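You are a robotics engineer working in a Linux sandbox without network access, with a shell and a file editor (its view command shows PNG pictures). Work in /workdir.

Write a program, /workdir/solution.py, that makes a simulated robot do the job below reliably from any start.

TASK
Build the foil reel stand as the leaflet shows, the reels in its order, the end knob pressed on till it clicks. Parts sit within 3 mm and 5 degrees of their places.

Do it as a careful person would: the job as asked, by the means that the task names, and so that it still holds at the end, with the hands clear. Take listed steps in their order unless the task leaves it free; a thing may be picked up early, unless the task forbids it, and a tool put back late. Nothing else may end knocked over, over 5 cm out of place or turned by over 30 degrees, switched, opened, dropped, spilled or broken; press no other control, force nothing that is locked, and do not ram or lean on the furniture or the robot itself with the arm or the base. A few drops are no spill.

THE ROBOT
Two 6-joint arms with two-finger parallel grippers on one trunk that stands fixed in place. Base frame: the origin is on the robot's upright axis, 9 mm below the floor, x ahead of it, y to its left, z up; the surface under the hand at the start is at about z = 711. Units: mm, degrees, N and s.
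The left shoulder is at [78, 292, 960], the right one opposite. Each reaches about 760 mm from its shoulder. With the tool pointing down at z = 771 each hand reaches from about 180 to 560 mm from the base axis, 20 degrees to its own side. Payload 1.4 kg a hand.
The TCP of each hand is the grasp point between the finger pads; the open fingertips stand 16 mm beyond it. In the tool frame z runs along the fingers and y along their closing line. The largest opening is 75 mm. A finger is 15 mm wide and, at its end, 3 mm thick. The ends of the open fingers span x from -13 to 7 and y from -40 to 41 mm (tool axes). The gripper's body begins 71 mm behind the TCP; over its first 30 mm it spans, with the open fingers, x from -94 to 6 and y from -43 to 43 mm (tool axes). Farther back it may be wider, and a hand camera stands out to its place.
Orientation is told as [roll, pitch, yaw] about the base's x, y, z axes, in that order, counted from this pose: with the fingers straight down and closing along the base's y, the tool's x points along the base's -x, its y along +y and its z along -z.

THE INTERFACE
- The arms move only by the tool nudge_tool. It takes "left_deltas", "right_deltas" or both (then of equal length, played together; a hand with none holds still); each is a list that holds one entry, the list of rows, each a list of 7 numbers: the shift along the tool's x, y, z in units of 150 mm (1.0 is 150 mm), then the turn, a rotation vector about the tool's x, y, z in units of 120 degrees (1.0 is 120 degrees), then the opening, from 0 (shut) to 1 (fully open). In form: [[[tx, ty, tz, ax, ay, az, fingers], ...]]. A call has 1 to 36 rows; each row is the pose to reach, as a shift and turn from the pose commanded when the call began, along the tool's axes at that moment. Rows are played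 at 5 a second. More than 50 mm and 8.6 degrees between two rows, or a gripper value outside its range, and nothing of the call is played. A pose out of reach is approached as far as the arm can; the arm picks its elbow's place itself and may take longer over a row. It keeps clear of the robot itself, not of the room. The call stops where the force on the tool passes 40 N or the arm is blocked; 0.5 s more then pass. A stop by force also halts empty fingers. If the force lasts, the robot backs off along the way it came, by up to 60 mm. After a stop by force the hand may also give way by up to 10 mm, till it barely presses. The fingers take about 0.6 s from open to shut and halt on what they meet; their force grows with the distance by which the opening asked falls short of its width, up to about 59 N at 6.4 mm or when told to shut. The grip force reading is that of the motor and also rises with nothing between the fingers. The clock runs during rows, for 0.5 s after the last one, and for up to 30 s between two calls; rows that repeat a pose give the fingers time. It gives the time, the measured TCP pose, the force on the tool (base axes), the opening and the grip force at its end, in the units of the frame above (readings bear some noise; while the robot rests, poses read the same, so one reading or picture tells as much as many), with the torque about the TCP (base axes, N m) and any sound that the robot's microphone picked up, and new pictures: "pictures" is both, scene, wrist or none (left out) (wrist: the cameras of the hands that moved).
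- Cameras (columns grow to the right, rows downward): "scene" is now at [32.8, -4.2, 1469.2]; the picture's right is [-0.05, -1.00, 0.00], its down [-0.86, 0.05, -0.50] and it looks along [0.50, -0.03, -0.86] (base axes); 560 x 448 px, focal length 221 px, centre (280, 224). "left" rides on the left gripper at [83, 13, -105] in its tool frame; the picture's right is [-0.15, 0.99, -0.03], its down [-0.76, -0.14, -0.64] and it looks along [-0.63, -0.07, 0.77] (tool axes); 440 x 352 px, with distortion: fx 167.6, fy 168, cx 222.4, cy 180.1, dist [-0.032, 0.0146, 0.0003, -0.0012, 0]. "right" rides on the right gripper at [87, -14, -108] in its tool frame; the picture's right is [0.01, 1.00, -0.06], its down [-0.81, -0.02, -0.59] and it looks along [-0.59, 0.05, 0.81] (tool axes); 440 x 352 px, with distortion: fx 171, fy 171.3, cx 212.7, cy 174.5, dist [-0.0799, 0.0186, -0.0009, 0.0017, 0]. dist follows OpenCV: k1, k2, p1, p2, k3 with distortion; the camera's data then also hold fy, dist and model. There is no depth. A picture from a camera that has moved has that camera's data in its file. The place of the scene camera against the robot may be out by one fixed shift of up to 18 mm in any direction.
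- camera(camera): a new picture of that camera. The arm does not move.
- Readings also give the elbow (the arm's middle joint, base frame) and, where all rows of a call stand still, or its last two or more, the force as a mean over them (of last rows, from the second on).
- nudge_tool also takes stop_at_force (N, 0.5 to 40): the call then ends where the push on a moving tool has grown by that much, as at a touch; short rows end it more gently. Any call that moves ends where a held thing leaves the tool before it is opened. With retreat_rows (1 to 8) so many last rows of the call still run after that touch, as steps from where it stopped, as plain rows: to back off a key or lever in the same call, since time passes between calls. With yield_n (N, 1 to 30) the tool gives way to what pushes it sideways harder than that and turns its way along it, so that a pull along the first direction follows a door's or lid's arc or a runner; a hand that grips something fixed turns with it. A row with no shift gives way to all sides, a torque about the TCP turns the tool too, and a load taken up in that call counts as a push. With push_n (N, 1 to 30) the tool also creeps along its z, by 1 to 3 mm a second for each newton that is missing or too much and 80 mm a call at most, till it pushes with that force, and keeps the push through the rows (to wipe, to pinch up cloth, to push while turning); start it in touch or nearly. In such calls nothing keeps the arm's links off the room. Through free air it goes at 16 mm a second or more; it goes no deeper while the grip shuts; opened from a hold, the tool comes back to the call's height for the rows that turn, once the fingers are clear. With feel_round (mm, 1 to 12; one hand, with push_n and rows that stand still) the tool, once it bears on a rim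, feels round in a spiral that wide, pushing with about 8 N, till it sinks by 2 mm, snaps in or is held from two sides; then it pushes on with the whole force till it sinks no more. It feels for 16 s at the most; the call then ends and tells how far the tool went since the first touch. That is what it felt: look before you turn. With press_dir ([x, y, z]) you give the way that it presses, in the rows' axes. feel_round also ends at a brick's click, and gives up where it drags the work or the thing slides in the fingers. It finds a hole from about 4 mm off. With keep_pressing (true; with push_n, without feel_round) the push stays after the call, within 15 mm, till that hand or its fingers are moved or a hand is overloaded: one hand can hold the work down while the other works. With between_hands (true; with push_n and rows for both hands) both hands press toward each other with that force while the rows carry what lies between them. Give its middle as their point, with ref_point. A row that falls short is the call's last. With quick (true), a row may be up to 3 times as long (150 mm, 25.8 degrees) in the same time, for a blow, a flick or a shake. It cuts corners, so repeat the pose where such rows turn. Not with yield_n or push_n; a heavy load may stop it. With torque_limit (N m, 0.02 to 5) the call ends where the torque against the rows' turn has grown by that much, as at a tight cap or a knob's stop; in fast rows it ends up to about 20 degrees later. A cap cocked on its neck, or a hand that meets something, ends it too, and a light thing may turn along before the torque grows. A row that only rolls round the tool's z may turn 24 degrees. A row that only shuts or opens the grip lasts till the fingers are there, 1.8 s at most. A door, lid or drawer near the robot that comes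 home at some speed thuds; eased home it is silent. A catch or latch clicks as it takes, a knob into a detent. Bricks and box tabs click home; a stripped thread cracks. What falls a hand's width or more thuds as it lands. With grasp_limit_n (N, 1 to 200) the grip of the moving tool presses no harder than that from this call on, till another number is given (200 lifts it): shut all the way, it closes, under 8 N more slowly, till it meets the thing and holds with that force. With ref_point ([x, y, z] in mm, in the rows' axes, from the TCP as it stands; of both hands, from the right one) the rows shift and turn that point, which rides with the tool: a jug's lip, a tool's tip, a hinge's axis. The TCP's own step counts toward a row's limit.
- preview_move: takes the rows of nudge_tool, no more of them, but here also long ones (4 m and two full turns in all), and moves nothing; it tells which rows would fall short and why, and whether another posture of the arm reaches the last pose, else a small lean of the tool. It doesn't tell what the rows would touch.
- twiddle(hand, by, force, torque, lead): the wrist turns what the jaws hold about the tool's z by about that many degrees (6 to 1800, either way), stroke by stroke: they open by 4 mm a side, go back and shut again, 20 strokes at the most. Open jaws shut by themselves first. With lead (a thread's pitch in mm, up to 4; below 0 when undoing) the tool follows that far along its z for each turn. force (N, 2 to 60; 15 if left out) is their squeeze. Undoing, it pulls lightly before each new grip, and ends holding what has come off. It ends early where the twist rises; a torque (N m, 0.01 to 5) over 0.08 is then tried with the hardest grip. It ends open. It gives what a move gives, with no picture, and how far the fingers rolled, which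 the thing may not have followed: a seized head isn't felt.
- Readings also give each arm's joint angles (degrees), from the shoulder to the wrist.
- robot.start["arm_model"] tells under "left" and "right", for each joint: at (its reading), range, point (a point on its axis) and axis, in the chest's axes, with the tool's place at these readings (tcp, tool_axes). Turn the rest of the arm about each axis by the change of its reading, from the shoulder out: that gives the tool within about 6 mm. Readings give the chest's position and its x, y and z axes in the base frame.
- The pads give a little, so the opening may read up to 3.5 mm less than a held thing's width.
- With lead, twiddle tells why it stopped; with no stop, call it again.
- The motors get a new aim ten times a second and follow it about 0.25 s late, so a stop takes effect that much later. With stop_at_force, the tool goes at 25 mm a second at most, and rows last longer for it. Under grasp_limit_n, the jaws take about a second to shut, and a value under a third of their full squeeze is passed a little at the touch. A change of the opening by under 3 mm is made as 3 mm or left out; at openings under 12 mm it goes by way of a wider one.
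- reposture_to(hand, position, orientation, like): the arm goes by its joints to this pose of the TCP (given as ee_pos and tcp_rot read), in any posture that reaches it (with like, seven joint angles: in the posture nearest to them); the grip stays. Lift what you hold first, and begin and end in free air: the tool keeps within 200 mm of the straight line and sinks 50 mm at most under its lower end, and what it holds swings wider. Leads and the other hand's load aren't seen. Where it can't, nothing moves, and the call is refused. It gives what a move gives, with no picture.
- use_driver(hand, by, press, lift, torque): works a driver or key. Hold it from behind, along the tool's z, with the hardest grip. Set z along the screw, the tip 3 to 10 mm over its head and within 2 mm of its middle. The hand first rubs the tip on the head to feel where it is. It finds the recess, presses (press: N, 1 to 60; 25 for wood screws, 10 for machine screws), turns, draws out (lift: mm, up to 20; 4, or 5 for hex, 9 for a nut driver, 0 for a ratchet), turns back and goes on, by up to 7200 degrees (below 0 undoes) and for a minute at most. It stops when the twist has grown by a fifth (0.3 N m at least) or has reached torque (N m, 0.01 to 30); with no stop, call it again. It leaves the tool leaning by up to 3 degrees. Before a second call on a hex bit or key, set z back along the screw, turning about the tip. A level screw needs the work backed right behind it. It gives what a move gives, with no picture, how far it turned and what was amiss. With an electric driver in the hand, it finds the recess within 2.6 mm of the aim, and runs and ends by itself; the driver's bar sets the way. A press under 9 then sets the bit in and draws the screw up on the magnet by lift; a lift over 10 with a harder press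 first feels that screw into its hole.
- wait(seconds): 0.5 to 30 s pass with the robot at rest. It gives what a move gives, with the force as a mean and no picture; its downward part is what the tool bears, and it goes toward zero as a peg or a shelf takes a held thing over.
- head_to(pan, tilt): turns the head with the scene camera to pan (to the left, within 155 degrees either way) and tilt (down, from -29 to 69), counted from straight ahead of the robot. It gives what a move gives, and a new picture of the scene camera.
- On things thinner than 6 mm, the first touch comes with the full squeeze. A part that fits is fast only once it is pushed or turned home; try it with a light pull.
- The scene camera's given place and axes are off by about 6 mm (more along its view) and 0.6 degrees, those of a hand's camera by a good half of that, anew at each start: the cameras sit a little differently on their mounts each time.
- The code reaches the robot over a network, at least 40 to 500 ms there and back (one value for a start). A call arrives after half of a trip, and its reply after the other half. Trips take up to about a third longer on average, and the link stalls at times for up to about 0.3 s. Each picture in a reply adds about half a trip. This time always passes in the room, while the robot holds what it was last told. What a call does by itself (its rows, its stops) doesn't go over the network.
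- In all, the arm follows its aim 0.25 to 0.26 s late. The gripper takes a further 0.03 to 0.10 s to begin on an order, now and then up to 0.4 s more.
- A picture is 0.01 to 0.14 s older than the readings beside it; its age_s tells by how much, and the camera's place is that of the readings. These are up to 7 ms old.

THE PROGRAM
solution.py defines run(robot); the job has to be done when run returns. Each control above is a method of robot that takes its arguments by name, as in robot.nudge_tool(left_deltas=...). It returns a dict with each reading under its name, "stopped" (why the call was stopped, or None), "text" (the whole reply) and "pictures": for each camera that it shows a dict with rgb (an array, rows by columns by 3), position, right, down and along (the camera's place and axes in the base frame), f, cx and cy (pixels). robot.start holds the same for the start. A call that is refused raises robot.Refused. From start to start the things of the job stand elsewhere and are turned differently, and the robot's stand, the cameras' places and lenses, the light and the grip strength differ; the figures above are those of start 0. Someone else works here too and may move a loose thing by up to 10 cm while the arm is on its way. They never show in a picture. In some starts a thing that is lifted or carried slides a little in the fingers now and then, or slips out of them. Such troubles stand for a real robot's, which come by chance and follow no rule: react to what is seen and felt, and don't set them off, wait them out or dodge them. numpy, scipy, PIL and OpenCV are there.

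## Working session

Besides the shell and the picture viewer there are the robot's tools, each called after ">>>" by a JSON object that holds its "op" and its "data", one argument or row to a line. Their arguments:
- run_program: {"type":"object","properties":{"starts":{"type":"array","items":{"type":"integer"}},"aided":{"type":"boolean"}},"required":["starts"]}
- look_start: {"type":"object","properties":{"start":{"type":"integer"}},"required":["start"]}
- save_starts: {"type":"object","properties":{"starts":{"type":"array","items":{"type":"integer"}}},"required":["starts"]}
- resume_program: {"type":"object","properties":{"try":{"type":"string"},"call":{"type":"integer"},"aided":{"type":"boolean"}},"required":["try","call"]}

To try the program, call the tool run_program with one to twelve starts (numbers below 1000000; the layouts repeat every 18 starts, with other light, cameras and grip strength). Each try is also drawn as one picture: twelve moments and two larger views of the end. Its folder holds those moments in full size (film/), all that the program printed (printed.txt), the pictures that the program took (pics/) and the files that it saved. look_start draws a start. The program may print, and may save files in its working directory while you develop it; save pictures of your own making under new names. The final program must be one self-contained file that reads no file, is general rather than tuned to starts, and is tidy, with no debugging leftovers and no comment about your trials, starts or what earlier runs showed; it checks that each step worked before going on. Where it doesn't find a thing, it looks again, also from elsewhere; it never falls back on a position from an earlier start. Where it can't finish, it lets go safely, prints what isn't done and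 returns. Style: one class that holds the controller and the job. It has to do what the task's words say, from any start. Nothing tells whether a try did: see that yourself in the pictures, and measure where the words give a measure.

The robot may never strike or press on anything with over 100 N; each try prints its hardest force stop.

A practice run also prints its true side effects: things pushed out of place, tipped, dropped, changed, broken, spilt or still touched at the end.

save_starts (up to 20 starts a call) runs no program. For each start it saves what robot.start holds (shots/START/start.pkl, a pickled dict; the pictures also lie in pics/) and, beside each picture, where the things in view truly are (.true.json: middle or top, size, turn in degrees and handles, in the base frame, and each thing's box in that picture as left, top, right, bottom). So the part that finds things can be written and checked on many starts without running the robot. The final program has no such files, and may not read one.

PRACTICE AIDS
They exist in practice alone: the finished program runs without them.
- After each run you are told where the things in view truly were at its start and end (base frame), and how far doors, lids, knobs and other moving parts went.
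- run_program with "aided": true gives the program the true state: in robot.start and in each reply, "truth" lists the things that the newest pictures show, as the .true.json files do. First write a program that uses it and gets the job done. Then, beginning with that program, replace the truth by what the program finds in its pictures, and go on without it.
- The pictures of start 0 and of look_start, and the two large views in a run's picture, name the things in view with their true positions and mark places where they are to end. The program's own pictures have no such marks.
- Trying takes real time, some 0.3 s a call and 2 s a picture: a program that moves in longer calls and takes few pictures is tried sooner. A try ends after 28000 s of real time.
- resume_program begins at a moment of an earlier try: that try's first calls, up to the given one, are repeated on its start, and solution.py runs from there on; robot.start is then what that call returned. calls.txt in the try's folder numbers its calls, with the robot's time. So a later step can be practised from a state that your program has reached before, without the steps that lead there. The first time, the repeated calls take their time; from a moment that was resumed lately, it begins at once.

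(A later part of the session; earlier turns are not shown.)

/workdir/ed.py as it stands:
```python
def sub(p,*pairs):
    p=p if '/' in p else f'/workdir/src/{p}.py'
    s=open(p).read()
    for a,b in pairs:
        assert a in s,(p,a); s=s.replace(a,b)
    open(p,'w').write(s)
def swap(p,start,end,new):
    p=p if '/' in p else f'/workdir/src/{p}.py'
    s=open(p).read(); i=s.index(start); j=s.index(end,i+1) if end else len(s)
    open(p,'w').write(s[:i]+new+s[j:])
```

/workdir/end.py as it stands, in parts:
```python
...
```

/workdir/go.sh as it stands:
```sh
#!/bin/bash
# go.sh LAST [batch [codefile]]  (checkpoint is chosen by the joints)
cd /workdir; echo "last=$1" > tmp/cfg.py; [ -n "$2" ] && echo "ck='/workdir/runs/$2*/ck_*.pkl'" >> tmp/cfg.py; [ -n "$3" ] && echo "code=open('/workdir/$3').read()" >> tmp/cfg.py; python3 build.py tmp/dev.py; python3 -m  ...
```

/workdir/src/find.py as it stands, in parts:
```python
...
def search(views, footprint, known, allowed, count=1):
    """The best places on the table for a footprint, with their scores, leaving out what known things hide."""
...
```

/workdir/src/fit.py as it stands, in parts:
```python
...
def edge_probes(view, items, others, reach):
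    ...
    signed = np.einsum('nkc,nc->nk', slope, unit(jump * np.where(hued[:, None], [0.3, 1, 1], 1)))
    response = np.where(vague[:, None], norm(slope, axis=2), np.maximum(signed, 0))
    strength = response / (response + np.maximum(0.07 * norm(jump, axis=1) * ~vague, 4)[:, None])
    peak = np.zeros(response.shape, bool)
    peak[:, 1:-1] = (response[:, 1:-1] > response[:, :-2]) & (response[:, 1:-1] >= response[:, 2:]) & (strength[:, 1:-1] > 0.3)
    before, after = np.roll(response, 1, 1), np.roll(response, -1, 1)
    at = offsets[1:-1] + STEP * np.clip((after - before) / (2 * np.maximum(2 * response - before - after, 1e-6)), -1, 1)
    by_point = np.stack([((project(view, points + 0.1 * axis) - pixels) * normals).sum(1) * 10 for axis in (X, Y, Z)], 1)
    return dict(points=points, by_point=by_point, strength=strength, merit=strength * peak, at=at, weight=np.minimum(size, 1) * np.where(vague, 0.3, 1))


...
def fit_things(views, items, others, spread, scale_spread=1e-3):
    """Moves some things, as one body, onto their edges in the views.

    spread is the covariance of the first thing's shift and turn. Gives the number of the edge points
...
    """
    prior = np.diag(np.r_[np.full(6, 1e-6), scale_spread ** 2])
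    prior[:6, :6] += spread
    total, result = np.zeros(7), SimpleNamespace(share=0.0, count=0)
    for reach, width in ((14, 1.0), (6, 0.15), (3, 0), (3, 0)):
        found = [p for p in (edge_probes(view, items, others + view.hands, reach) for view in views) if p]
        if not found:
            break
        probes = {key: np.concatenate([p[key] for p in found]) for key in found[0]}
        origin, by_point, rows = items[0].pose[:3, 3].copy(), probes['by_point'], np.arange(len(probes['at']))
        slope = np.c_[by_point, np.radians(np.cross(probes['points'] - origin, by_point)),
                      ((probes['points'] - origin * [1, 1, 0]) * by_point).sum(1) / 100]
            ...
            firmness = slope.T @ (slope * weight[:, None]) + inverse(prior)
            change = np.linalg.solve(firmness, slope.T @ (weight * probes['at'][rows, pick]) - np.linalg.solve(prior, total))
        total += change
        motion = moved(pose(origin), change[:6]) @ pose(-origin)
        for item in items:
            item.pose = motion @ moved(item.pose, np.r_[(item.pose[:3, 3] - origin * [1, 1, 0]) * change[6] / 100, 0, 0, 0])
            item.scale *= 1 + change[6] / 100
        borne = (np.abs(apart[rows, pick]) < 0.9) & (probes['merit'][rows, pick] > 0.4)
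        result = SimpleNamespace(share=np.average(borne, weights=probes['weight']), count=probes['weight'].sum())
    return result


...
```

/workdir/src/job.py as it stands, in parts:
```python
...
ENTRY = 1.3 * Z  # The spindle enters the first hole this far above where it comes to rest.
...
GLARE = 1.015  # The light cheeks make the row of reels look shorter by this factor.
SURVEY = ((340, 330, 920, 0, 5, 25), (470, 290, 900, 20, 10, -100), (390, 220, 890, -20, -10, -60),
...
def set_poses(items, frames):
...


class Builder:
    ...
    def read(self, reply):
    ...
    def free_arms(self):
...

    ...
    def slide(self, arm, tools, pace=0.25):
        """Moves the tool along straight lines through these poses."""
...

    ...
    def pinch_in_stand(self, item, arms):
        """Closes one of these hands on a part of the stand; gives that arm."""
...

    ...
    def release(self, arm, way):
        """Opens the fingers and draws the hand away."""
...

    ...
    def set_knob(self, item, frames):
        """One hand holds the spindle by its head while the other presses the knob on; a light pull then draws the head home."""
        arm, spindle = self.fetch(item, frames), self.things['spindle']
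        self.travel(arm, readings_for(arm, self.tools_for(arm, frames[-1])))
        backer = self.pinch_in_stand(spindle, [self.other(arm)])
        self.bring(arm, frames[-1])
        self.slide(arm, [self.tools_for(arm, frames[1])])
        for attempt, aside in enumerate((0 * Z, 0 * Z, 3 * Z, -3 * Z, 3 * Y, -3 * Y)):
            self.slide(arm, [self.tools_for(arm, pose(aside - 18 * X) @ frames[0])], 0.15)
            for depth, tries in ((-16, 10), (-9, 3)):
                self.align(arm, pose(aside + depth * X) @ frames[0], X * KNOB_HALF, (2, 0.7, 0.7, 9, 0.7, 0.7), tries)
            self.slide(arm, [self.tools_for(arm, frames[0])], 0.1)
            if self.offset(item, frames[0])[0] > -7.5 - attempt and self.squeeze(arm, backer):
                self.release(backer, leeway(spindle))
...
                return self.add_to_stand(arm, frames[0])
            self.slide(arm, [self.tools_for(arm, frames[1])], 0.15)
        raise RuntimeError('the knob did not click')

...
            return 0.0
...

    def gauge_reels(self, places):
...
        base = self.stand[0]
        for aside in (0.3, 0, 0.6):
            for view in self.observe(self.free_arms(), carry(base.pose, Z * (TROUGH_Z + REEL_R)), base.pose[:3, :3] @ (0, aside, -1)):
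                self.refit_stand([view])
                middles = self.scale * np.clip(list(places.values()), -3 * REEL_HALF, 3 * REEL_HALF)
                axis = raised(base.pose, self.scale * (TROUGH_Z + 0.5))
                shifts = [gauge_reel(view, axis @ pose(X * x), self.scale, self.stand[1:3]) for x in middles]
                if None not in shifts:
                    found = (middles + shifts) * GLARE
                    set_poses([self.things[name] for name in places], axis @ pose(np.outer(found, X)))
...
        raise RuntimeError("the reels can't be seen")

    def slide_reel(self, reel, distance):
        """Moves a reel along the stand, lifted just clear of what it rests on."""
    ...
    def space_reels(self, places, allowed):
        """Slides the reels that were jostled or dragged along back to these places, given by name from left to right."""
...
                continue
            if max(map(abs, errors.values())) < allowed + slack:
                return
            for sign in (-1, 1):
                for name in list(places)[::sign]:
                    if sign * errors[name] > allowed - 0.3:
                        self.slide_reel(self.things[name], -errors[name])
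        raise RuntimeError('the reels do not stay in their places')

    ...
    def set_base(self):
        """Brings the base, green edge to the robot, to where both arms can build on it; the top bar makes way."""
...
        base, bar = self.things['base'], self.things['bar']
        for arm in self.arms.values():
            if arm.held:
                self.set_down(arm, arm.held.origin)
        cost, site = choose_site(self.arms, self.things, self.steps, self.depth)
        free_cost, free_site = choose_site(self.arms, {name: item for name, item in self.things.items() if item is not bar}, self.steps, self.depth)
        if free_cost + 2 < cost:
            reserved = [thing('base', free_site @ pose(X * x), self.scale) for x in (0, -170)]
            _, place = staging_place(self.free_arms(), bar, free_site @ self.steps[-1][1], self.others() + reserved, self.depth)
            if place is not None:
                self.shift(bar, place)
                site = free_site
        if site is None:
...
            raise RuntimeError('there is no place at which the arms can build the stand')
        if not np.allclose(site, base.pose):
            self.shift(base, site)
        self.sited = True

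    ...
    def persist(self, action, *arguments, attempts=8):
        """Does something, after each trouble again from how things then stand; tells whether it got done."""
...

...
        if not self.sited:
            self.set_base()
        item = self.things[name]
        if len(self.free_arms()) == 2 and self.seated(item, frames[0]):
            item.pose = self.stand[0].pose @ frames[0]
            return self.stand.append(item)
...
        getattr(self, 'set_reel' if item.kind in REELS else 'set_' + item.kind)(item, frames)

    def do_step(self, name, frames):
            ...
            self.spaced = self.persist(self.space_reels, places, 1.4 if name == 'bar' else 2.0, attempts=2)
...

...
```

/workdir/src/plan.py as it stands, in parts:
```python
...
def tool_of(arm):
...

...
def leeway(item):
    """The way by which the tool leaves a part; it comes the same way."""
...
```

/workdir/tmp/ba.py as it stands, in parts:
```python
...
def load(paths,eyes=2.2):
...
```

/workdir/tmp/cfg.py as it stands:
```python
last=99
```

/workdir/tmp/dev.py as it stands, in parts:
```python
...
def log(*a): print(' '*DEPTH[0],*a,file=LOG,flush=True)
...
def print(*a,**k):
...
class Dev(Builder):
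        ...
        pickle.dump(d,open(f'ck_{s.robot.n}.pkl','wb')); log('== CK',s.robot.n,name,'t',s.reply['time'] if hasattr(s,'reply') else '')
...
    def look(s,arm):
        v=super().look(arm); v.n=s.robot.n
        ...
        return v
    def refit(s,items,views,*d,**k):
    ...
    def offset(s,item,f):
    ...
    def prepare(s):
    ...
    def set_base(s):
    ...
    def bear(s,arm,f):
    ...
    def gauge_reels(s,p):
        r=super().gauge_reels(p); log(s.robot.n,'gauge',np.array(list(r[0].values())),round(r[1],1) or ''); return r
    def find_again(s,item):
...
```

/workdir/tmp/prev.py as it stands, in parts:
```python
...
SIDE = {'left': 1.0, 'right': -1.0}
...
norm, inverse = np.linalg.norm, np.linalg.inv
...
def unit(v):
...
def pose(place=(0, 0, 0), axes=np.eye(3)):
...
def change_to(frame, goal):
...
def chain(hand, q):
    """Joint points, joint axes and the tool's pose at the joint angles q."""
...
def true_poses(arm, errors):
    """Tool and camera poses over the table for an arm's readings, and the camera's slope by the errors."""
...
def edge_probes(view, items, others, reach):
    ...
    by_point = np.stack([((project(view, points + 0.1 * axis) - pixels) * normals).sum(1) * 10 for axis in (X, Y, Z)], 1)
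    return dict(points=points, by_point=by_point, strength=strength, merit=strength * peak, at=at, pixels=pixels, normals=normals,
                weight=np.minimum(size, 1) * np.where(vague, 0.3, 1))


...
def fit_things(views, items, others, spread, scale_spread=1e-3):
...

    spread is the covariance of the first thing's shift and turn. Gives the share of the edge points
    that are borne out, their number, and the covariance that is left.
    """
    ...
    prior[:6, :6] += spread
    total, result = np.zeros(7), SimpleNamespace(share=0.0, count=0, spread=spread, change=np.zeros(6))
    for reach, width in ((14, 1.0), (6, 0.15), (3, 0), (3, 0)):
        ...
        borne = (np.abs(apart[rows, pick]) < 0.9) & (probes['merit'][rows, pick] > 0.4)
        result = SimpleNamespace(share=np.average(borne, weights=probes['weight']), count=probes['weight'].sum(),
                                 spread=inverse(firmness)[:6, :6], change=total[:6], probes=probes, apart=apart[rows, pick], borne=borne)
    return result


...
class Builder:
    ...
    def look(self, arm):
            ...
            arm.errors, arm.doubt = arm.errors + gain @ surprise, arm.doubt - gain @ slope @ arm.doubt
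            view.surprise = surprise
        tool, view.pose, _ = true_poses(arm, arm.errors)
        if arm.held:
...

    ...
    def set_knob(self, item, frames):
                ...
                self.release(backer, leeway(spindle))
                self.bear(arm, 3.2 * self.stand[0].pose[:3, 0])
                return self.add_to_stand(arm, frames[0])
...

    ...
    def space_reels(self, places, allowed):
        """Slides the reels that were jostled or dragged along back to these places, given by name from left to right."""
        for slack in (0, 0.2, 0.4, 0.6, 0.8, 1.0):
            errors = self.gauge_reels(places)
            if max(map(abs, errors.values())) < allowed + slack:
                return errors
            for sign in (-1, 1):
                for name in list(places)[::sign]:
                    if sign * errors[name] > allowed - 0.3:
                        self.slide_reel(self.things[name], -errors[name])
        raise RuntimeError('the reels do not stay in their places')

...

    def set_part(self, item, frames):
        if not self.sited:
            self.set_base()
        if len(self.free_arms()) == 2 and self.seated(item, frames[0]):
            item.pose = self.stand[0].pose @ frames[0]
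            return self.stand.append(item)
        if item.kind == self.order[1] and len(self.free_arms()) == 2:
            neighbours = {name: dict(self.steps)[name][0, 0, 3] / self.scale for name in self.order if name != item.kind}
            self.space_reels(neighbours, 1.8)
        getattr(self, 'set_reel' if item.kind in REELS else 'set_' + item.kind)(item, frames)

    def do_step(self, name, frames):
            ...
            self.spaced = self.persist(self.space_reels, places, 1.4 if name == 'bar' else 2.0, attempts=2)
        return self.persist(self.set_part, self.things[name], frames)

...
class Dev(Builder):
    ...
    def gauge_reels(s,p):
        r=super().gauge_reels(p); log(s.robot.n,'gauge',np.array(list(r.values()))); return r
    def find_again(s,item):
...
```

```bash
cd /workdir && grep -c "overlap" src/plan.py; cat > tmp/e3.py <<'E'
from ed import *
sub('job',
("GLARE = 1.015","PULL = 3.2  # This force draws the spindle's head home, and leaves the stand where it is.\nGLARE = 1.015"),
("self.bear(arm, 3.2 * self.stand[0].pose[:3, 0])","self.bear(arm, PULL * self.stand[0].pose[:3, 0])"),
("            view.surprise = surprise\n",""),
("""                    set_poses([self.things[name] for name in places], axis @ pose(np.outer(found, X)))
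                    return {name: x - self.scale * places[name] for name, x in zip(places, found)}
""","""                    set_poses([self.things[name] for name in places], axis @ pose(np.outer(found, X)))
                    return {name: x - self.scale * places[name] for name, x in zip(places, found)}, self.gauge_spindle(view)
"""),
('''    def gauge_reels(self, places):
        """How far each of some reels, given by name, lies from its place along the stand, as seen from above."""
''','''    def gauge_spindle(self, view):
        """How far the spindle stands out of the stand, once it bears the knob."""
        parts, frames = [item for item in self.stand if item.kind in ('spindle', 'knob')], dict(self.steps)
        if len(parts) < 2:
            return 0.0
        set_poses(parts, [self.stand[0].pose @ frames[item.kind][0] for item in parts])
        self.refit(parts, [view], 2, 0.3, 0.3, 0, 0.1, 0.1, axes=self.stand[0].pose)
        return self.offset(parts[0], frames['spindle'][0])[0]

    def gauge_reels(self, places):
        """How far each of some reels, given by name, and the spindle lie from their places along the stand, as seen from above."""
'''),
("""            errors = self.gauge_reels(places)
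            if max(map(abs, errors.values())) < allowed + slack:
                return errors
            for sign in (-1, 1):
                for name in list(places)[::sign]:
                    if sign * errors[name] > allowed - 0.3:
                        self.slide_reel(self.things[name], -errors[name])
""","""            errors, out = self.gauge_reels(places)
            if out > allowed + slack:
                arm = self.pinch_in_stand(self.things['knob'], self.free_arms())
                self.bear(arm, PULL * self.stand[0].pose[:3, 0])
                self.release(arm, leeway(self.things['knob']))
                continue
            if max(map(abs, errors.values())) < allowed + slack:
                return
            for sign in (-1, 1):
                for name in list(places)[::sign]:
                    if sign * errors[name] > allowed - 0.3:
                        self.slide_reel(self.things[name], -errors[name])
"""),
("for slack in (0, 0.2, 0.4, 0.6, 0.8, 1.0):","for slack in (0, 0.15, 0.3, 0.45, 0.6, 0.8, 1.0, 1.3):"),
("""        base, bar = self.things['base'], self.things['bar']
        for arm in self.arms.values():
""","""        if not self.steps:
            self.prepare()
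        base, bar = self.things['base'], self.things['bar']
        for arm in self.arms.values():
"""),
("""        if site is None:
            raise RuntimeError('there is no place""","""        if site is None:
            self.steps = []
            raise RuntimeError('there is no place"""),
("""    def set_part(self, item, frames):
        if not self.sited:
            self.set_base()
""","""    def set_part(self, name, frames):
        if not self.sited:
            self.set_base()
        item = self.things[name]
"""),
("""            neighbours = {name: dict(self.steps)[name][0, 0, 3] / self.scale for name in self.order if name != item.kind}
            self.space_reels(neighbours, 1.8)
""","""            self.space_reels({other: dict(self.steps)[other][0, 0, 3] / self.scale for other in self.order if other != name}, 1.8)
"""),
("if item.kind == self.order[1] and len(self.free_arms()) == 2:","if name == self.order[1] and len(self.free_arms()) == 2:"),
("return self.persist(self.set_part, self.things[name], frames)","return self.persist(self.set_part, name, frames)"),
)
sub('fit',
("merit=strength * peak, at=at, pixels=pixels, normals=normals,\n                weight=","merit=strength * peak, at=at, weight="),
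("""Gives the share of the edge points
    that are borne out, their number, and the covariance that is left.""","""Gives the number of the edge points
    and the share of them that are borne out."""),
("SimpleNamespace(share=0.0, count=0, spread=spread, change=np.zeros(6))","SimpleNamespace(share=0.0, count=0)"),
(""", count=probes['weight'].sum(),
                                 spread=inverse(firmness)[:6, :6], change=total[:6], probes=probes, apart=apart[rows, pick], borne=borne)""",", count=probes['weight'].sum())"),
)
sub('/workdir/tmp/dev.py',
("    def look(s,arm):","""    def hand_view(s,arm):
        c=true_poses(arm,arm.errors)[1]; v=super().hand_view(arm); v.surprise=change_to(c,v.pose); return v
    def look(s,arm):"""),
("np.array(list(r.values()))); return r","np.array(list(r[0].values())),round(r[1],1) or ''); return r"),
)
E
PYTHONPATH=. python3 tmp/e3.py; grep -n "\.spread\b\|\.change\b\|\.probes\|\.borne\|\.apart" src/*.py; ./go.sh 99; cat gg; cat sm
```

```text
2
2147 lines
#!/bin/bash
cd /workdir; for d in runs/$1_*; do echo "${d: -2}: $(grep -E ' gauge |CK.*(spindle|bar)' $d/log.txt | sed -E 's/.*CK.*/|/; s/.*gauge //' | tr '\n' ' ' | sed 's/  */ /g; s/-0\. /0 /g; s/\. / /g; s/\[ /[/g; s/ \]/]/g; s/\] \[/; /g' | tr -d '[]')"; done
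#!/bin/bash
# summary of a batch
cd /workdir; for d in runs/$1_*; do echo "$d: $(grep '== CK' $d/log.txt | grep -v recover | awk '{printf "%s%s ",substr($4,1,2),$3}')"; grep -E "PRINT|SLID|EXC|found|!!|fit.*None${2:+|$2}" $d/log.txt | grep -v "heard: snap" | sed 's/  */ /g; s/-0\. /0 /g; s/\. / /g; s/\[ /[/' | tr -d "'" | cut -c1-170 | head -${3:-9}; done
```

>>> {"op": "run_program", "data": {
  "starts": [117,118,119,120,121,122,123,124,125,129,130,133],
  "aided": true
}}

```text
start 117: the program ran to its end; ended at 718 s after 374 calls; force stops 0; side effects: none; picture: runs/048_start117/film.png
truly, at the start (base frame, mm): reel stand base middle [523.0, 21.0, 726.0], turned -75.0 degrees; stand cheek middle [494.0, 269.0, 771.0], turned -85.0 degrees; stand cheek middle [501.0, 200.0, 771.0], turned -85.0 degrees; copper foil reel middle [348.0, 169.0, 745.0], turned 75.0 degrees; silver foil reel middle [336.0, 292.0, 745.0], turned 104.0 degrees; red foil reel middle [354.0, 107.0, 745.0], turned 73.0 degrees; dark foil reel middle [342.0, 230.0, 745.0], turned 73.0 degrees; steel spindle middle [356.0, -230.0, 732.0], turned -174.0 degrees; top bar middle [581.0, -260.0, 720.0], turned -65.0 degrees; blue end knob middle [337.0, -27.0, 728.0], turned 175.0 degrees
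truly, at the end (base frame, mm): reel stand base middle [463.0, 13.0, 726.0], turned -91.0 degrees; stand cheek middle [464.0, 86.0, 771.0], turned -91.0 degrees; stand cheek middle [462.0, -59.0, 771.0], turned -91.0 degrees; copper foil reel middle [463.0, 61.0, 764.0], turned -1.0 degrees; silver foil reel middle [463.0, 29.0, 764.0], turned -1.0 degrees; red foil reel middle [463.0, -2.0, 764.0], turned -1.0 degrees; dark foil reel middle [462.0, -33.0, 764.0], turned 179.0 degrees; steel spindle middle [463.0, 8.0, 766.0], turned -180.0 degrees; top bar middle [462.0, 12.0, 817.0], turned 90.0 degrees; blue end knob middle [464.0, 107.0, 766.0], turned 177.0 degrees

start 118: the program ran to its end; ended at 1040 s after 557 calls; force stops 0; side effects: none; picture: runs/048_start118/film.png
truly, at the start (base frame, mm): reel stand base middle [610.0, -89.0, 716.0], turned 98.0 degrees; stand cheek middle [584.0, 259.0, 758.0], turned -85.0 degrees; stand cheek middle [589.0, 195.0, 758.0], turned -85.0 degrees; copper foil reel middle [437.0, 163.0, 734.0], turned 165.0 degrees; silver foil reel middle [426.0, 287.0, 734.0], turned 164.0 degrees; red foil reel middle [442.0, 101.0, 734.0], turned 79.0 degrees; dark foil reel middle [431.0, 225.0, 734.0], turned 165.0 degrees; steel spindle middle [441.0, -235.0, 721.0], turned 4.0 degrees; top bar middle [508.0, -253.0, 710.0], turned 98.0 degrees; blue end knob middle [423.0, -33.0, 718.0], turned -85.0 degrees
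truly, at the end (base frame, mm): reel stand base middle [551.0, 59.0, 716.0], turned -92.0 degrees; stand cheek middle [552.0, 126.0, 758.0], turned -92.0 degrees; stand cheek middle [548.0, -8.0, 758.0], turned -92.0 degrees; copper foil reel middle [551.0, 104.0, 752.0], turned -2.0 degrees; silver foil reel middle [550.0, 73.0, 752.0], turned -2.0 degrees; red foil reel middle [549.0, 43.0, 752.0], turned -2.0 degrees; dark foil reel middle [548.0, 15.0, 752.0], turned -2.0 degrees; steel spindle middle [549.0, 53.0, 753.0], turned -2.0 degrees; top bar middle [551.0, 59.0, 801.0], turned 88.0 degrees

start 119: the program ran to its end; ended at 682 s after 366 calls; force stops 0; side effects: none; picture: runs/048_start119/film.png
truly, at the start (base frame, mm): reel stand base middle [478.0, 157.0, 719.0], turned -85.0 degrees; stand cheek middle [433.0, 365.0, 764.0], turned -76.0 degrees; stand cheek middle [450.0, 297.0, 764.0], turned -76.0 degrees; red foil reel middle [318.0, 185.0, 738.0], turned 174.0 degrees; silver foil reel middle [274.0, 366.0, 738.0], turned 108.0 degrees; copper foil reel middle [303.0, 245.0, 738.0], turned 174.0 degrees; dark foil reel middle [288.0, 305.0, 738.0], turned -92.0 degrees; steel spindle middle [368.0, -149.0, 725.0], turned 13.0 degrees; top bar middle [523.0, -82.0, 713.0], turned -39.0 degrees; blue end knob middle [320.0, 50.0, 721.0], turned 104.0 degrees
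truly, at the end (base frame, mm): reel stand base middle [459.0, 140.0, 719.0], turned -70.0 degrees; stand cheek middle [434.0, 208.0, 764.0], turned -70.0 degrees; stand cheek middle [485.0, 71.0, 764.0], turned -70.0 degrees; red foil reel middle [443.0, 184.0, 757.0], turned 20.0 degrees; silver foil reel middle [454.0, 154.0, 757.0], turned 20.0 degrees; copper foil reel middle [464.0, 125.0, 757.0], turned 20.0 degrees; dark foil reel middle [475.0, 95.0, 757.0], turned 20.0 degrees; steel spindle middle [461.0, 134.0, 759.0], turned -160.0 degrees; top bar middle [460.0, 139.0, 811.0], turned -70.0 degrees; blue end knob middle [427.0, 228.0, 759.0], turned -160.0 degrees

start 120: the program ran to its end; ended at 930 s after 401 calls; force stops 0; side effects: none; picture: runs/048_start120/film.png
truly, at the start (base frame, mm): reel stand base middle [468.0, -243.0, 721.0], turned -16.0 degrees; stand cheek middle [552.0, 30.0, 766.0], turned -100.0 degrees; stand cheek middle [540.0, -39.0, 766.0], turned -100.0 degrees; red foil reel middle [374.0, -90.0, 741.0], turned 81.0 degrees; silver foil reel middle [405.0, 93.0, 741.0], turned -11.0 degrees; copper foil reel middle [385.0, -29.0, 741.0], turned 81.0 degrees; dark foil reel middle [395.0, 32.0, 741.0], turned 81.0 degrees; steel spindle middle [289.0, -416.0, 727.0], turned -10.0 degrees; top bar middle [409.0, -510.0, 715.0], turned -162.0 degrees; blue end knob middle [323.0, -215.0, 724.0], turned 80.0 degrees
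truly, at the end (base frame, mm): reel stand base middle [421.0, -282.0, 721.0], turned -100.0 degrees; stand cheek middle [434.0, -209.0, 766.0], turned -100.0 degrees; stand cheek middle [407.0, -352.0, 766.0], turned -100.0 degrees; red foil reel middle [429.0, -235.0, 760.0], turned 170.0 degrees; silver foil reel middle [423.0, -266.0, 760.0], turned -11.0 degrees; copper foil reel middle [417.0, -297.0, 760.0], turned -11.0 degrees; dark foil reel middle [411.0, -328.0, 760.0], turned 170.0 degrees; steel spindle middle [419.0, -286.0, 761.0], turned -11.0 degrees; top bar middle [420.0, -281.0, 813.0], turned -100.0 degrees; blue end knob middle [437.0, -188.0, 761.0], turned 170.0 degrees

start 121: the program ran to its end; ended at 732 s after 381 calls; force stops 0; side effects: none; picture: runs/048_start121/film.png
truly, at the start (base frame, mm): reel stand base middle [571.0, -132.0, 726.0], turned -11.0 degrees; stand cheek middle [576.0, 202.0, 770.0], turned -87.0 degrees; stand cheek middle [580.0, 133.0, 770.0], turned -87.0 degrees; red foil reel middle [429.0, 47.0, 745.0], turned 102.0 degrees; silver foil reel middle [420.0, 233.0, 745.0], turned 90.0 degrees; copper foil reel middle [426.0, 109.0, 745.0], turned 102.0 degrees; dark foil reel middle [423.0, 171.0, 745.0], turned 102.0 degrees; steel spindle middle [415.0, -290.0, 732.0], turned -4.0 degrees; top bar middle [345.0, -189.0, 720.0], turned 85.0 degrees; blue end knob middle [405.0, -86.0, 728.0], turned 93.0 degrees
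truly, at the end (base frame, mm): reel stand base middle [528.0, -51.0, 726.0], turned -99.0 degrees; stand cheek middle [538.0, 20.0, 770.0], turned -98.0 degrees; stand cheek middle [517.0, -122.0, 770.0], turned -99.0 degrees; red foil reel middle [534.0, -6.0, 764.0], turned -8.0 degrees; silver foil reel middle [530.0, -36.0, 764.0], turned -9.0 degrees; copper foil reel middle [525.0, -66.0, 764.0], turned 172.0 degrees; dark foil reel middle [521.0, -97.0, 764.0], turned 172.0 degrees; steel spindle middle [527.0, -56.0, 765.0], turned 178.0 degrees; top bar middle [529.0, -52.0, 816.0], turned 81.0 degrees; blue end knob middle [540.0, 41.0, 765.0], turned 172.0 degrees

start 122: the program ran to its end; ended at 800 s after 402 calls; force stops 0; side effects: none; picture: runs/048_start122/film.png
truly, at the start (base frame, mm): reel stand base middle [477.0, -119.0, 713.0], turned -151.0 degrees; stand cheek middle [492.0, 185.0, 757.0], turned -90.0 degrees; stand cheek middle [492.0, 117.0, 757.0], turned -90.0 degrees; red foil reel middle [338.0, 37.0, 732.0], turned -107.0 degrees; silver foil reel middle [337.0, 223.0, 732.0], turned 123.0 degrees; copper foil reel middle [338.0, 99.0, 732.0], turned -107.0 degrees; dark foil reel middle [337.0, 161.0, 732.0], turned -108.0 degrees; steel spindle middle [310.0, -299.0, 719.0], turned -1.0 degrees; top bar middle [472.0, -325.0, 707.0], turned 168.0 degrees; blue end knob middle [309.0, -95.0, 716.0], turned 90.0 degrees
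truly, at the end (base frame, mm): reel stand base middle [461.0, -32.0, 713.0], turned -89.0 degrees; stand cheek middle [459.0, 40.0, 757.0], turned -89.0 degrees; stand cheek middle [461.0, -103.0, 757.0], turned -89.0 degrees; red foil reel middle [459.0, 16.0, 751.0], turned 1.0 degrees; silver foil reel middle [460.0, -17.0, 751.0], turned 1.0 degrees; copper foil reel middle [460.0, -48.0, 751.0], turned 0.0 degrees; dark foil reel middle [460.0, -79.0, 751.0], turned 1.0 degrees; steel spindle middle [460.0, -37.0, 753.0], turned 0.0 degrees; top bar middle [461.0, -32.0, 803.0], turned -89.0 degrees; blue end knob middle [458.0, 61.0, 753.0], turned 1.0 degrees

start 123: the program ran to its end; ended at 826 s after 391 calls; force stops 0; side effects: none; picture: runs/048_start123/film.png
truly, at the start (base frame, mm): reel stand base middle [508.0, -110.0, 719.0], turned 56.0 degrees; stand cheek middle [572.0, 170.0, 762.0], turned -104.0 degrees; stand cheek middle [557.0, 105.0, 762.0], turned -104.0 degrees; copper foil reel middle [402.0, 124.0, 738.0], turned -106.0 degrees; silver foil reel middle [431.0, 245.0, 738.0], turned -106.0 degrees; red foil reel middle [387.0, 64.0, 738.0], turned -106.0 degrees; dark foil reel middle [417.0, 185.0, 738.0], turned -106.0 degrees; steel spindle middle [278.0, -255.0, 725.0], turned -15.0 degrees; top bar middle [360.0, -344.0, 714.0], turned -93.0 degrees; blue end knob middle [327.0, -57.0, 721.0], turned -104.0 degrees
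truly, at the end (base frame, mm): reel stand base middle [476.0, -53.0, 719.0], turned -99.0 degrees; stand cheek middle [486.0, 17.0, 762.0], turned -99.0 degrees; stand cheek middle [465.0, -121.0, 762.0], turned -99.0 degrees; copper foil reel middle [483.0, -7.0, 756.0], turned -8.0 degrees; silver foil reel middle [477.0, -39.0, 756.0], turned -9.0 degrees; red foil reel middle [473.0, -68.0, 756.0], turned -8.0 degrees; dark foil reel middle [469.0, -97.0, 756.0], turned 171.0 degrees; steel spindle middle [475.0, -58.0, 758.0], turned -10.0 degrees; top bar middle [476.0, -53.0, 807.0], turned 80.0 degrees; blue end knob middle [489.0, 36.0, 758.0], turned 171.0 degrees

start 124: the program ran to its end; ended at 970 s after 359 calls; force stops 0; side effects: none; picture: runs/048_start124/film.png
truly, at the start (base frame, mm): reel stand base middle [484.0, -262.0, 720.0], turned 160.0 degrees; stand cheek middle [558.0, 112.0, 764.0], turned -99.0 degrees; stand cheek middle [547.0, 43.0, 764.0], turned -99.0 degrees; copper foil reel middle [391.0, 51.0, 739.0], turned -109.0 degrees; silver foil reel middle [410.0, 174.0, 739.0], turned 143.0 degrees; red foil reel middle [382.0, -10.0, 739.0], turned -109.0 degrees; dark foil reel middle [401.0, 112.0, 739.0], turned -109.0 degrees; steel spindle middle [301.0, -338.0, 726.0], turned -9.0 degrees; top bar middle [265.0, -217.0, 714.0], turned 80.0 degrees; blue end knob middle [332.0, -136.0, 722.0], turned 81.0 degrees
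truly, at the end (base frame, mm): reel stand base middle [432.0, -199.0, 720.0], turned -100.0 degrees; stand cheek middle [444.0, -127.0, 764.0], turned -100.0 degrees; stand cheek middle [418.0, -275.0, 765.0], turned -100.0 degrees; copper foil reel middle [440.0, -149.0, 757.0], turned 170.0 degrees; silver foil reel middle [443.0, -182.0, 791.0], turned -123.0 degrees; red foil reel middle [428.0, -222.0, 758.0], turned 109.0 degrees; dark foil reel middle [423.0, -252.0, 758.0], turned 146.0 degrees; steel spindle middle [301.0, -338.0, 726.0], turned -9.0 degrees; top bar middle [265.0, -217.0, 714.0], turned 80.0 degrees; blue end knob middle [332.0, -136.0, 722.0], turned 81.0 degrees

start 125: the program ran to its end; ended at 654 s after 363 calls; force stops 0; side effects: none; picture: runs/048_start125/film.png
truly, at the start (base frame, mm): reel stand base middle [499.0, -58.0, 707.0], turned -80.0 degrees; stand cheek middle [466.0, 203.0, 750.0], turned -90.0 degrees; stand cheek middle [468.0, 136.0, 750.0], turned -92.0 degrees; copper foil reel middle [312.0, 118.0, 726.0], turned -114.0 degrees; silver foil reel middle [311.0, 242.0, 726.0], turned 85.0 degrees; red foil reel middle [312.0, 56.0, 726.0], turned -114.0 degrees; dark foil reel middle [311.0, 180.0, 726.0], turned -118.0 degrees; steel spindle middle [285.0, -280.0, 713.0], turned -1.0 degrees; top bar middle [417.0, -330.0, 701.0], turned -16.0 degrees; blue end knob middle [283.0, -77.0, 709.0], turned -90.0 degrees; leaflet middle [692.0, -127.0, 834.0], turned -92.0 degrees
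truly, at the end (base frame, mm): reel stand base middle [431.0, -27.0, 707.0], turned -89.0 degrees; stand cheek middle [429.0, 43.0, 750.0], turned -89.0 degrees; stand cheek middle [431.0, -97.0, 750.0], turned -89.0 degrees; copper foil reel middle [429.0, 19.0, 744.0], turned 1.0 degrees; silver foil reel middle [430.0, -11.0, 744.0], turned 1.0 degrees; red foil reel middle [430.0, -42.0, 744.0], turned 1.0 degrees; dark foil reel middle [431.0, -72.0, 744.0], turned 1.0 degrees; steel spindle middle [430.0, -32.0, 745.0], turned 1.0 degrees; top bar middle [429.0, -25.0, 795.0], turned 91.0 degrees; blue end knob middle [428.0, 63.0, 745.0], turned 1.0 degrees

start 129: the program ran to its end; ended at 614 s after 336 calls; force stops 0; side effects: none; picture: runs/048_start129/film.png
truly, at the start (base frame, mm): reel stand base middle [499.0, 123.0, 716.0], turned 88.0 degrees; stand cheek middle [447.0, 383.0, 760.0], turned -76.0 degrees; stand cheek middle [463.0, 316.0, 760.0], turned -76.0 degrees; red foil reel middle [332.0, 202.0, 735.0], turned -75.0 degrees; silver foil reel middle [287.0, 383.0, 735.0], turned -74.0 degrees; copper foil reel middle [317.0, 262.0, 735.0], turned -74.0 degrees; dark foil reel middle [302.0, 323.0, 735.0], turned -74.0 degrees; steel spindle middle [384.0, -131.0, 722.0], turned 7.0 degrees; top bar middle [504.0, -120.0, 710.0], turned -30.0 degrees; blue end knob middle [334.0, 67.0, 718.0], turned 104.0 degrees
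truly, at the end (base frame, mm): reel stand base middle [448.0, 142.0, 716.0], turned -90.0 degrees; stand cheek middle [447.0, 215.0, 760.0], turned -89.0 degrees; stand cheek middle [449.0, 71.0, 760.0], turned -89.0 degrees; red foil reel middle [447.0, 190.0, 754.0], turned 1.0 degrees; silver foil reel middle [448.0, 158.0, 754.0], turned 1.0 degrees; copper foil reel middle [448.0, 127.0, 754.0], turned 0.0 degrees; dark foil reel middle [448.0, 96.0, 754.0], turned 1.0 degrees; steel spindle middle [448.0, 138.0, 756.0], turned -168.0 degrees; top bar middle [448.0, 142.0, 807.0], turned -90.0 degrees; blue end knob middle [447.0, 236.0, 756.0], turned 1.0 degrees

start 130: the program ran to its end; ended at 1160 s after 489 calls; force stops 0; side effects: none; picture: runs/048_start130/film.png
truly, at the start (base frame, mm): reel stand base middle [445.0, -272.0, 722.0], turned 103.0 degrees; stand cheek middle [513.0, 100.0, 767.0], turned -101.0 degrees; stand cheek middle [500.0, 31.0, 767.0], turned -101.0 degrees; copper foil reel middle [344.0, 45.0, 741.0], turned 71.0 degrees; silver foil reel middle [368.0, 167.0, 741.0], turned -104.0 degrees; red foil reel middle [333.0, -16.0, 741.0], turned 102.0 degrees; dark foil reel middle [356.0, 106.0, 741.0], turned 71.0 degrees; steel spindle middle [239.0, -340.0, 728.0], turned -11.0 degrees; top bar middle [285.0, -296.0, 716.0], turned -99.0 degrees; blue end knob middle [278.0, -140.0, 724.0], turned 159.0 degrees; leaflet middle [711.0, -241.0, 841.0], turned -109.0 degrees
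truly, at the end (base frame, mm): reel stand base middle [406.0, -179.0, 722.0], turned -102.0 degrees; stand cheek middle [422.0, -109.0, 767.0], turned -103.0 degrees; stand cheek middle [390.0, -251.0, 767.0], turned -102.0 degrees; copper foil reel middle [417.0, -132.0, 759.0], turned 168.0 degrees; silver foil reel middle [519.0, -206.0, 722.0], turned -129.0 degrees; red foil reel middle [403.0, -196.0, 759.0], turned 168.0 degrees; dark foil reel middle [396.0, -228.0, 759.0], turned 168.0 degrees; steel spindle middle [239.0, -340.0, 728.0], turned -11.0 degrees; top bar middle [285.0, -296.0, 716.0], turned -99.0 degrees; blue end knob middle [278.0, -140.0, 724.0], turned 159.0 degrees

start 133: the program ran to its end; ended at 651 s after 348 calls; force stops 0; side effects: none; picture: runs/048_start133/film.png
truly, at the start (base frame, mm): reel stand base middle [570.0, 87.0, 716.0], turned 106.0 degrees; stand cheek middle [476.0, 354.0, 759.0], turned -76.0 degrees; stand cheek middle [492.0, 288.0, 759.0], turned -76.0 degrees; copper foil reel middle [345.0, 235.0, 735.0], turned 20.0 degrees; silver foil reel middle [316.0, 356.0, 735.0], turned 7.0 degrees; red foil reel middle [360.0, 175.0, 735.0], turned 20.0 degrees; dark foil reel middle [331.0, 296.0, 735.0], turned 20.0 degrees; steel spindle middle [409.0, -158.0, 722.0], turned -166.0 degrees; top bar middle [574.0, -179.0, 710.0], turned 42.0 degrees; blue end knob middle [361.0, 40.0, 718.0], turned -76.0 degrees; leaflet middle [738.0, 240.0, 845.0], turned -80.0 degrees
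truly, at the end (base frame, mm): reel stand base middle [511.0, 112.0, 716.0], turned -112.0 degrees; stand cheek middle [537.0, 178.0, 759.0], turned -110.0 degrees; stand cheek middle [484.0, 47.0, 759.0], turned -112.0 degrees; copper foil reel middle [528.0, 155.0, 753.0], turned -22.0 degrees; silver foil reel middle [517.0, 126.0, 753.0], turned -22.0 degrees; red foil reel middle [506.0, 99.0, 753.0], turned -22.0 degrees; dark foil reel middle [494.0, 70.0, 753.0], turned -22.0 degrees; steel spindle middle [509.0, 108.0, 755.0], turned 171.0 degrees; top bar middle [510.0, 112.0, 805.0], turned 68.0 degrees
```

```bash
cd /workdir && ./sm 048 "" 7; ./py end.py 048 | cut -c1-70; for s in 124 130; do sed -n '/CK [0-9]* silver/,$p' runs/048_start$s/log.txt | grep -B26 -m1 Trouble | sed 's/  */ /g' | cut -c1-110 | head -21; done
```

```text
runs/048_start117: ba26 ch41 ch58 co77 da101 re128 si148 sp168 kn252 ba293 
 125 fit dark 0.70/2 0.78/2 0.29/6 0.24/10 None
runs/048_start118: ba27 ch64 ch81 co101 da123 re141 si159 sp203 kn288 ba356 
 !! 327 nudge_tool stopped in row 1 (left hand): the arm was blocked (arm near the other arm); the commanded pose is now the measured one []
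runs/048_start119: ba26 ch38 ch56 re73 da91 co106 si125 sp181 kn248 ba289 
 113 SLID copper [0.5 0.2 -3 -1.7 -0.6 -0.5]
 207 SLID spindle [1 0.2 -1.2 -3.6 -1.3 -0.9]
runs/048_start120: ba26 ch53 ch80 re102 da121 co139 si175 sp199 kn280 ba324 
 PRINT Trouble: the fingers missed the base [(shift, 1920), (lift, 1638), (pinch, 1617)]
 37 fit base 0.10/290 0.10/291 None
 37 fit base 0.10/290 0.10/291 None
 PRINT Trouble: the base is not where it was [(lift, 1638), (pinch, 1609), (refit_stand, 1570)]
 41 found base [502.8 -221.8 14.9] tilt 0 [([505.0, -224.0, 721.0], 0)]
 158 fit copper 0.49/202 0.52/200 0.52/200 0.24/229 None
 PRINT Trouble: the copper is not where it was [(set_part, 1999), (set_reel, 1749), (add_to_stand, 1704)]
runs/048_start121: ba26 ch50 ch69 re89 da108 co132 si153 sp175 kn261 ba302 
 129 fit dark 0.00/0 0.00/0 0.27/2 0.25/7 None
 361 fit spindle 0.50/6 0.50/6 None
runs/048_start122: ba26 ch38 ch59 re78 da103 co122 si142 sp167 kn248 ba287 
 120 fit dark 0.89/2 0.89/2 0.29/7 0.12/9 None
runs/048_start123: ba28 ch55 ch78 co98 da117 re144 si167 sp189 kn256 ba293 
 141 fit dark 0.85/4 1.00/1 0.25/6 0.40/12 None
 296 fit spindle 0.00/0 0.00/0 None
 353 fit spindle 0.00/0 0.00/0 None
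 365 fit spindle 0.00/0 0.00/0 None
runs/048_start124: ba26 ch37 ch57 co75 da92 re111 si129 
 66 SLID cheek [2.3 -0.9 2.5 -0.3 -0.2 0.1]
 108 fit dark 0.91/5 0.91/5 0.12/8 0.31/14 None
 168 fit silver 0.18/14 0.22/15 0.17/17 0.27/18 None
 171 fit silver 0.31/28 0.28/32 0.25/30 0.36/33 None
 175 fit silver 0.22/43 0.30/52 0.24/58 0.26/58 None
 PRINT Trouble: the silver is not where it was [(set_part, 1999), (set_reel, 1749), (add_to_stand, 1704)]
 201 found silver [437.8 -184.8 53 ] tilt 0 [([441.0, -181.0, 791.0], 36)]
runs/048_start125: ba28 ch39 ch58 co74 da92 re116 si135 sp172 kn218 ba263 
 113 fit dark 0.38/2 0.89/2 0.53/6 0.46/12 None
runs/048_start129: ba26 ch40 ch60 re80 da97 co115 si132 sp171 kn238 ba280 
runs/048_start130: ba26 ch41 ch57 co75 da95 re115 si136 
 !! 34 nudge_tool stopped in row 36 (right hand): the held thing left the tool; the commanded pose is now the measured one []
 PRINT Trouble: the base is not where it was [(play, 1343), (read, 2092), (read, 1326)]
 41 found base [416.5 -179.6 14.8] tilt 0 [([407.0, -180.0, 722.0], 0)]
 66 SLID cheek [5.1 -1.2 -4.4 -0.6 -2.9 -0.4]
 186 fit silver 0.12/18 0.16/16 0.16/21 0.18/20 None
 189 fit silver 0.25/33 0.20/27 0.21/39 0.24/38 None
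 192 fit silver 0.22/52 0.23/45 0.19/64 0.22/73 None
runs/048_start133: ba26 ch40 ch61 co80 da101 re116 si136 sp159 kn240 ba285 
 87 SLID copper [0.5 -1 -4 -0.6 0.2 -0.3]
 328 fit spindle 0.00/0 0.00/0 None
17 csrd -0.7 -0.2 -0.8 -1.3 0.6 0.2 1.0 OK
18 csrd -0.6 0.8 1.3 -0.3 1.9 1.3 0.0 OK
19 rscd 0.6 0.9 0.0 0.4 1.9 0.7 1.3 OK
20 rscd -0.1 -0.2 -0.4 -0.5 -0.2 -0.6 -0.8 OK
21 rscd 1.2 0.4 -0.3 -0.1 0.7 0.0 0.8 OK
22 rscd -1.4 0.5 0.4 0.3 0.6 -0.1 0.0 OK
23 csrd -1.0 1.2 0.1 -1.0 0.8 0.8 0.0 OK
24 csrd -3.2 [-3.  8. 32.] 7.5 6.4 [ 155. -105.  -34.] [  50. -109.  -
25 csrd -0.4 -0.8 -0.2 -0.6 0.7 0.8 -2.0 OK
29 rscd -1.0 -0.3 -0.7 -1.0 -0.4 -0.4 0.0 OK
30 csrd -0.8 [ 17. 116. -39.] 1.4 2.5 [ 189. -128.  -34.] [  85. -133.
33 csrd -0.2 0.1 -1.4 -0.8 0.1 [ 0.  0. 99.] 0.4 BAD
 136 settle [-1.2 -1.4 -0.7 0.2 0.4 0.2] 1 ->0.7
 137 fingers right 0 55.2 13.8 [-0.4 0. 0. ]
 140 settle [ 0.1 2.2 1.1 0.1 -0. 0.3] 2 ->1.0
 141 fingers right 70.2 70.1 0.1 [-0. -0.1 -0.1]
 144 fit base 0.85/283 0.86/282 [ 0.4 -0.3 0.1 0. -0.1 0. ]
 144 gauge [0.3 0.3 0.2] 
 144 offset copper [-32.4 0.1 0.5 -0. 0. 0. ]
 144 offset red [32.8 0.1 0.5 -0. 0. 0. ]
 146 fit silver 0.93/95 [ 0.1 0.3 -0.1 0. -0. -0.3]
 151 settle [ 0.9 -0.9 -0.3 -0.2 0.2 0. ] 4 ->1.3
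 152 fingers right 0 54.6 9.8 [1.5 0.2 0.5]
 153 slide [ 1.7 -0.6 -3.1 -0.1 -0.4 -0.1]
 155 fit silver 0.95/101 [-0.6 0.5 0.5 0. -1. 0. ]
 155 fit base 0.98/173 [ 1.2 0.1 -0.1 -0. -0. 0. ]
 156 settle [-0.8 0.1 -0.7 0.1 0.2 -0.2] 0 ->0.7
 157 slide [-9.9 3.9 14.2 0.7 2. 0.1]
 158 slide [-9. 5.1 14.4 1.3 2. 0.4]
 164 settle [ -6.6 -8. -15.5 -1.7 1.6 -0.4] 6 ->11.9
 165 slide [-4.6 5.7 12.4 1.1 1.9 0.2]
 166 fingers right 69.2 69.4 0.1 [-2.8 -1.8 -8.9]
 168 fit base 0.76/229 0.76/229 [-0.9 0.7 -0.2 -0. 0. -0. ]
 160 settle [-0.3 -1. -0.8 -0.3 -0. -0. ] 1 ->0.8
 161 fingers right 0 55.0 14.3 [0.7 0.1 0.1]
 162 settle [ 0.6 2.5 1.9 0. 0. -0. ] 1 ->0.8
 163 fingers right 69.8 69.7 0.1 [ 0. -0.1 -0. ]
 166 fit base 0.80/305 0.80/304 [-0.3 -0.5 0.1 -0. 0.1 0.1]
 166 gauge [ 0. -1.2 0.7] 
 166 offset copper [-32.8 0.1 0.5 -0. -0. -0. ]
 166 offset red [31.1 0.1 0.5 -0. -0. -0. ]
 168 fit silver 0.94/104 [-0.1 0.3 -0.2 0. -0. -0. ]
 169 settle [ 0.6 -0.4 0.3 0.1 -0.1 0.2] 0 ->1.0
 170 fingers right 0 54.3 12.3 [1.9 0.1 0.5]
 171 slide [ 2.5 -0.2 -4. -0.2 -0.8 -0.1]
 173 fit silver 0.96/102 [-1.7 0.3 -0.7 -0. -1. -0. ]
 173 fit base 0.99/153 [ 0.5 0.1 -0.2 -0. -0. 0. ]
 174 settle [-0.9 0.5 -0.9 0.1 0.2 -0.1] 0 ->1.0
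 175 slide [-10.2 2. 14.4 0.6 1.9 0.2]
 176 slide [-9.5 2.9 14. 0.7 2.1 0.4]
 182 settle [ -4.8 -8.5 -15.1 -1.9 1.1 -0.4] 6 ->13.4
 183 slide [-6.6 4.1 14.9 0.6 2.3 -0.3]
 184 fingers right 69.3 69.3 0.1 [-0.8 -1.4 -4.3]
 186 fit base 0.80/229 0.80/227 [-2.5 0.9 -0.3 -0. -0. -0. ]
```

```bash
cd /workdir && cat > tmp/lr.py <<'E'
from lib import *
import re
rows=[]
for d in sorted(glob.glob('runs/03[5-9]*')+glob.glob('runs/04*')+glob.glob('runs/05*')):
    if not os.path.exists(d+'/rec.pkl') or d[5:8]<sys.argv[1]: continue
    L=open(d+'/log.txt').read(); m=re.search(r'CK (\d+) silver',L)
    if not m or 'drop silver' in L: continue
    L=L[m.start():]; m=re.search(r'(\d+) fit silver.*\n *\1 fit base.*\n(?:.*slide.*\n)? *(\d+) settle \[.*\] (\d+) ->(\S+)\n( *\d+ slide \[(.*)\])?',L)
    if not m: continue
    v,T=pickle.load(open(f'{d}/v{m[1]}.pkl','rb')); a=v.state; B=T['base']; t=inverse(B.pose)@tool_of(a)
    rad=unit((chain(a.hand,a.q)[0][4]-(60,300*SIDE[a.hand],0))*[1,1,0]); xs=sorted((inverse(B.pose)@T[k].pose)[0,3] for k in ('red','copper'))
    rows.append((a.hand[0],round(rad@B.pose[:3,0],2),'p%d'%np.degrees(np.arcsin(t[2,0])),'cl%.1f'%((xs[1]-xs[0])/2-30*B.scale),m[3],d[5:8]+'_'+d.split('start')[1],np.array(m[6].split(),float)[:3] if m[6] else ''))
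for r in sorted(rows,key=lambda r:r[:2]): print(*r,end=' | ')
E
./py tmp/lr.py 035; ./py vw.py 048_start124 5 740 155:red 155r:red
```

```text
l 0.07 p-10 cl3.8 1 048_133  | l 0.13 p0 cl1.9 0 040_61  | l 0.13 p0 cl2.3 1 047_115 [ 2.  10.9 20.1] | l 0.14 p0 cl2.4 2 045_97 [-0.8  3.4  4.9] | l 0.18 p-9 cl4.8 2 036_43  | l 0.28 p-18 cl4.1 2 036_42  | l 0.29 p-18 cl3.3 2 040_60 [ 1.  -2.5 -1.6] | l 0.29 p-18 cl2.3 2 047_114  | l 0.32 p-19 cl2.8 1 037_64  | l 0.32 p-19 cl2.5 1 040_82 [1.2 3.1 2.3] | l 0.38 p-29 cl0.0 1 035_31  | l 0.4 p-9 cl3.4 0 040_57  | l 0.41 p-9 cl1.4 2 036_39 [2.1 5.  5.7] | l 0.41 p-9 cl2.6 0 047_111  | l 0.41 p-27 cl4.0 2 047_113  | l 0.43 p-18 cl3.9 3 037_67  | l 0.43 p-19 cl3.3 3 048_118  | l 0.44 p-20 cl3.0 1 036_46  | l 0.45 p-18 cl2.9 1 040_85 [1.6 1.5 2.8] | l 0.46 p-18 cl3.7 1 037_59  | l 0.48 p-18 cl4.3 1 037_54  | l 0.48 p-18 cl2.3 3 048_121  | l 0.48 p0 cl2.2 1 048_129  | l 0.49 p-18 cl4.0 1 043_72  | l 0.52 p-19 cl4.6 1 036_50  | l 0.52 p-19 cl4.4 2 037_68 [ 0.6 -3.  -2.6] | l 0.53 p-18 cl4.3 3 035_26  | l 0.53 p-19 cl3.9 0 040_86 [6.1 8.  7.2] | l 0.55 p-19 cl3.7 0 036_38  | l 0.55 p-19 cl2.0 0 037_56 [4.4 5.8 5.3] | l 0.55 p-19 cl4.1 3 047_110  | l 0.56 p-18 cl2.2 0 045_92  | l 0.57 p-19 cl-1.0 1 035_27  | l 0.57 p-8 cl3.8 1 040_69  | l 0.58 p-19 cl3.7 0 048_117  | l 0.58 p-8 cl3.1 0 048_123  | l 0.6 p-19 cl1.6 0 036_51  | l 0.61 p-9 cl3.3 0 037_63 [4.  5.1 3.9] | l 0.61 p-9 cl2.7 1 040_81  | l 0.62 p-19 cl2.4 3 040_71 [ 0.6 -2.  -2.9] | l 0.62 p-19 cl2.2 0 047_107 [5.1 4.6 7. ] | l 0.62 p-20 cl2.5 0 048_125  | l 0.63 p-19 cl4.9 2 036_53  | l 0.63 p-17 cl3.3 3 047_108  | l 0.63 p-19 cl3.5 4 048_122  | l 0.64 p-19 cl2.4 1 046_104 [3.3 7.8 5.7] | l 0.68 p-9 cl0.5 2 036_47 [0.3 2.3 5.4] | l 0.68 p-9 cl2.7 4 047_101  | l 0.68 p-9 cl2.4 1 048_119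  | r -0.53 p-29 cl3.5 0 035_22  | r -0.46 p-29 cl2.3 0 048_130 [-10.2   2.   14.4] | r -0.45 p-19 cl2.3 1 037_55  | r -0.45 p-19 cl3.4 1 047_109  | r -0.42 p-29 cl2.8 2 045_94  | r -0.41 p-29 cl3.3 1 037_58  | r -0.37 p-28 cl3.5 1 047_116  | r -0.36 p-29 cl2.9 2 040_80  | r -0.35 p-29 cl3.0 0 040_70  | r -0.35 p-29 cl2.9 1 046_98  | r -0.35 p-29 cl3.5 0 047_106  | r -0.35 p-29 cl3.0 0 048_124 [-9.9  3.9 14.2] | r -0.25 p-18 cl3.4 0 036_48  | r -0.25 p-19 cl3.6 1 048_120  | r -0.14 p-29 cl4.0 1 037_66 [-0.8  3.1  1.4] | r -0.13 p-19 cl0.4 2 035_19  | 
```

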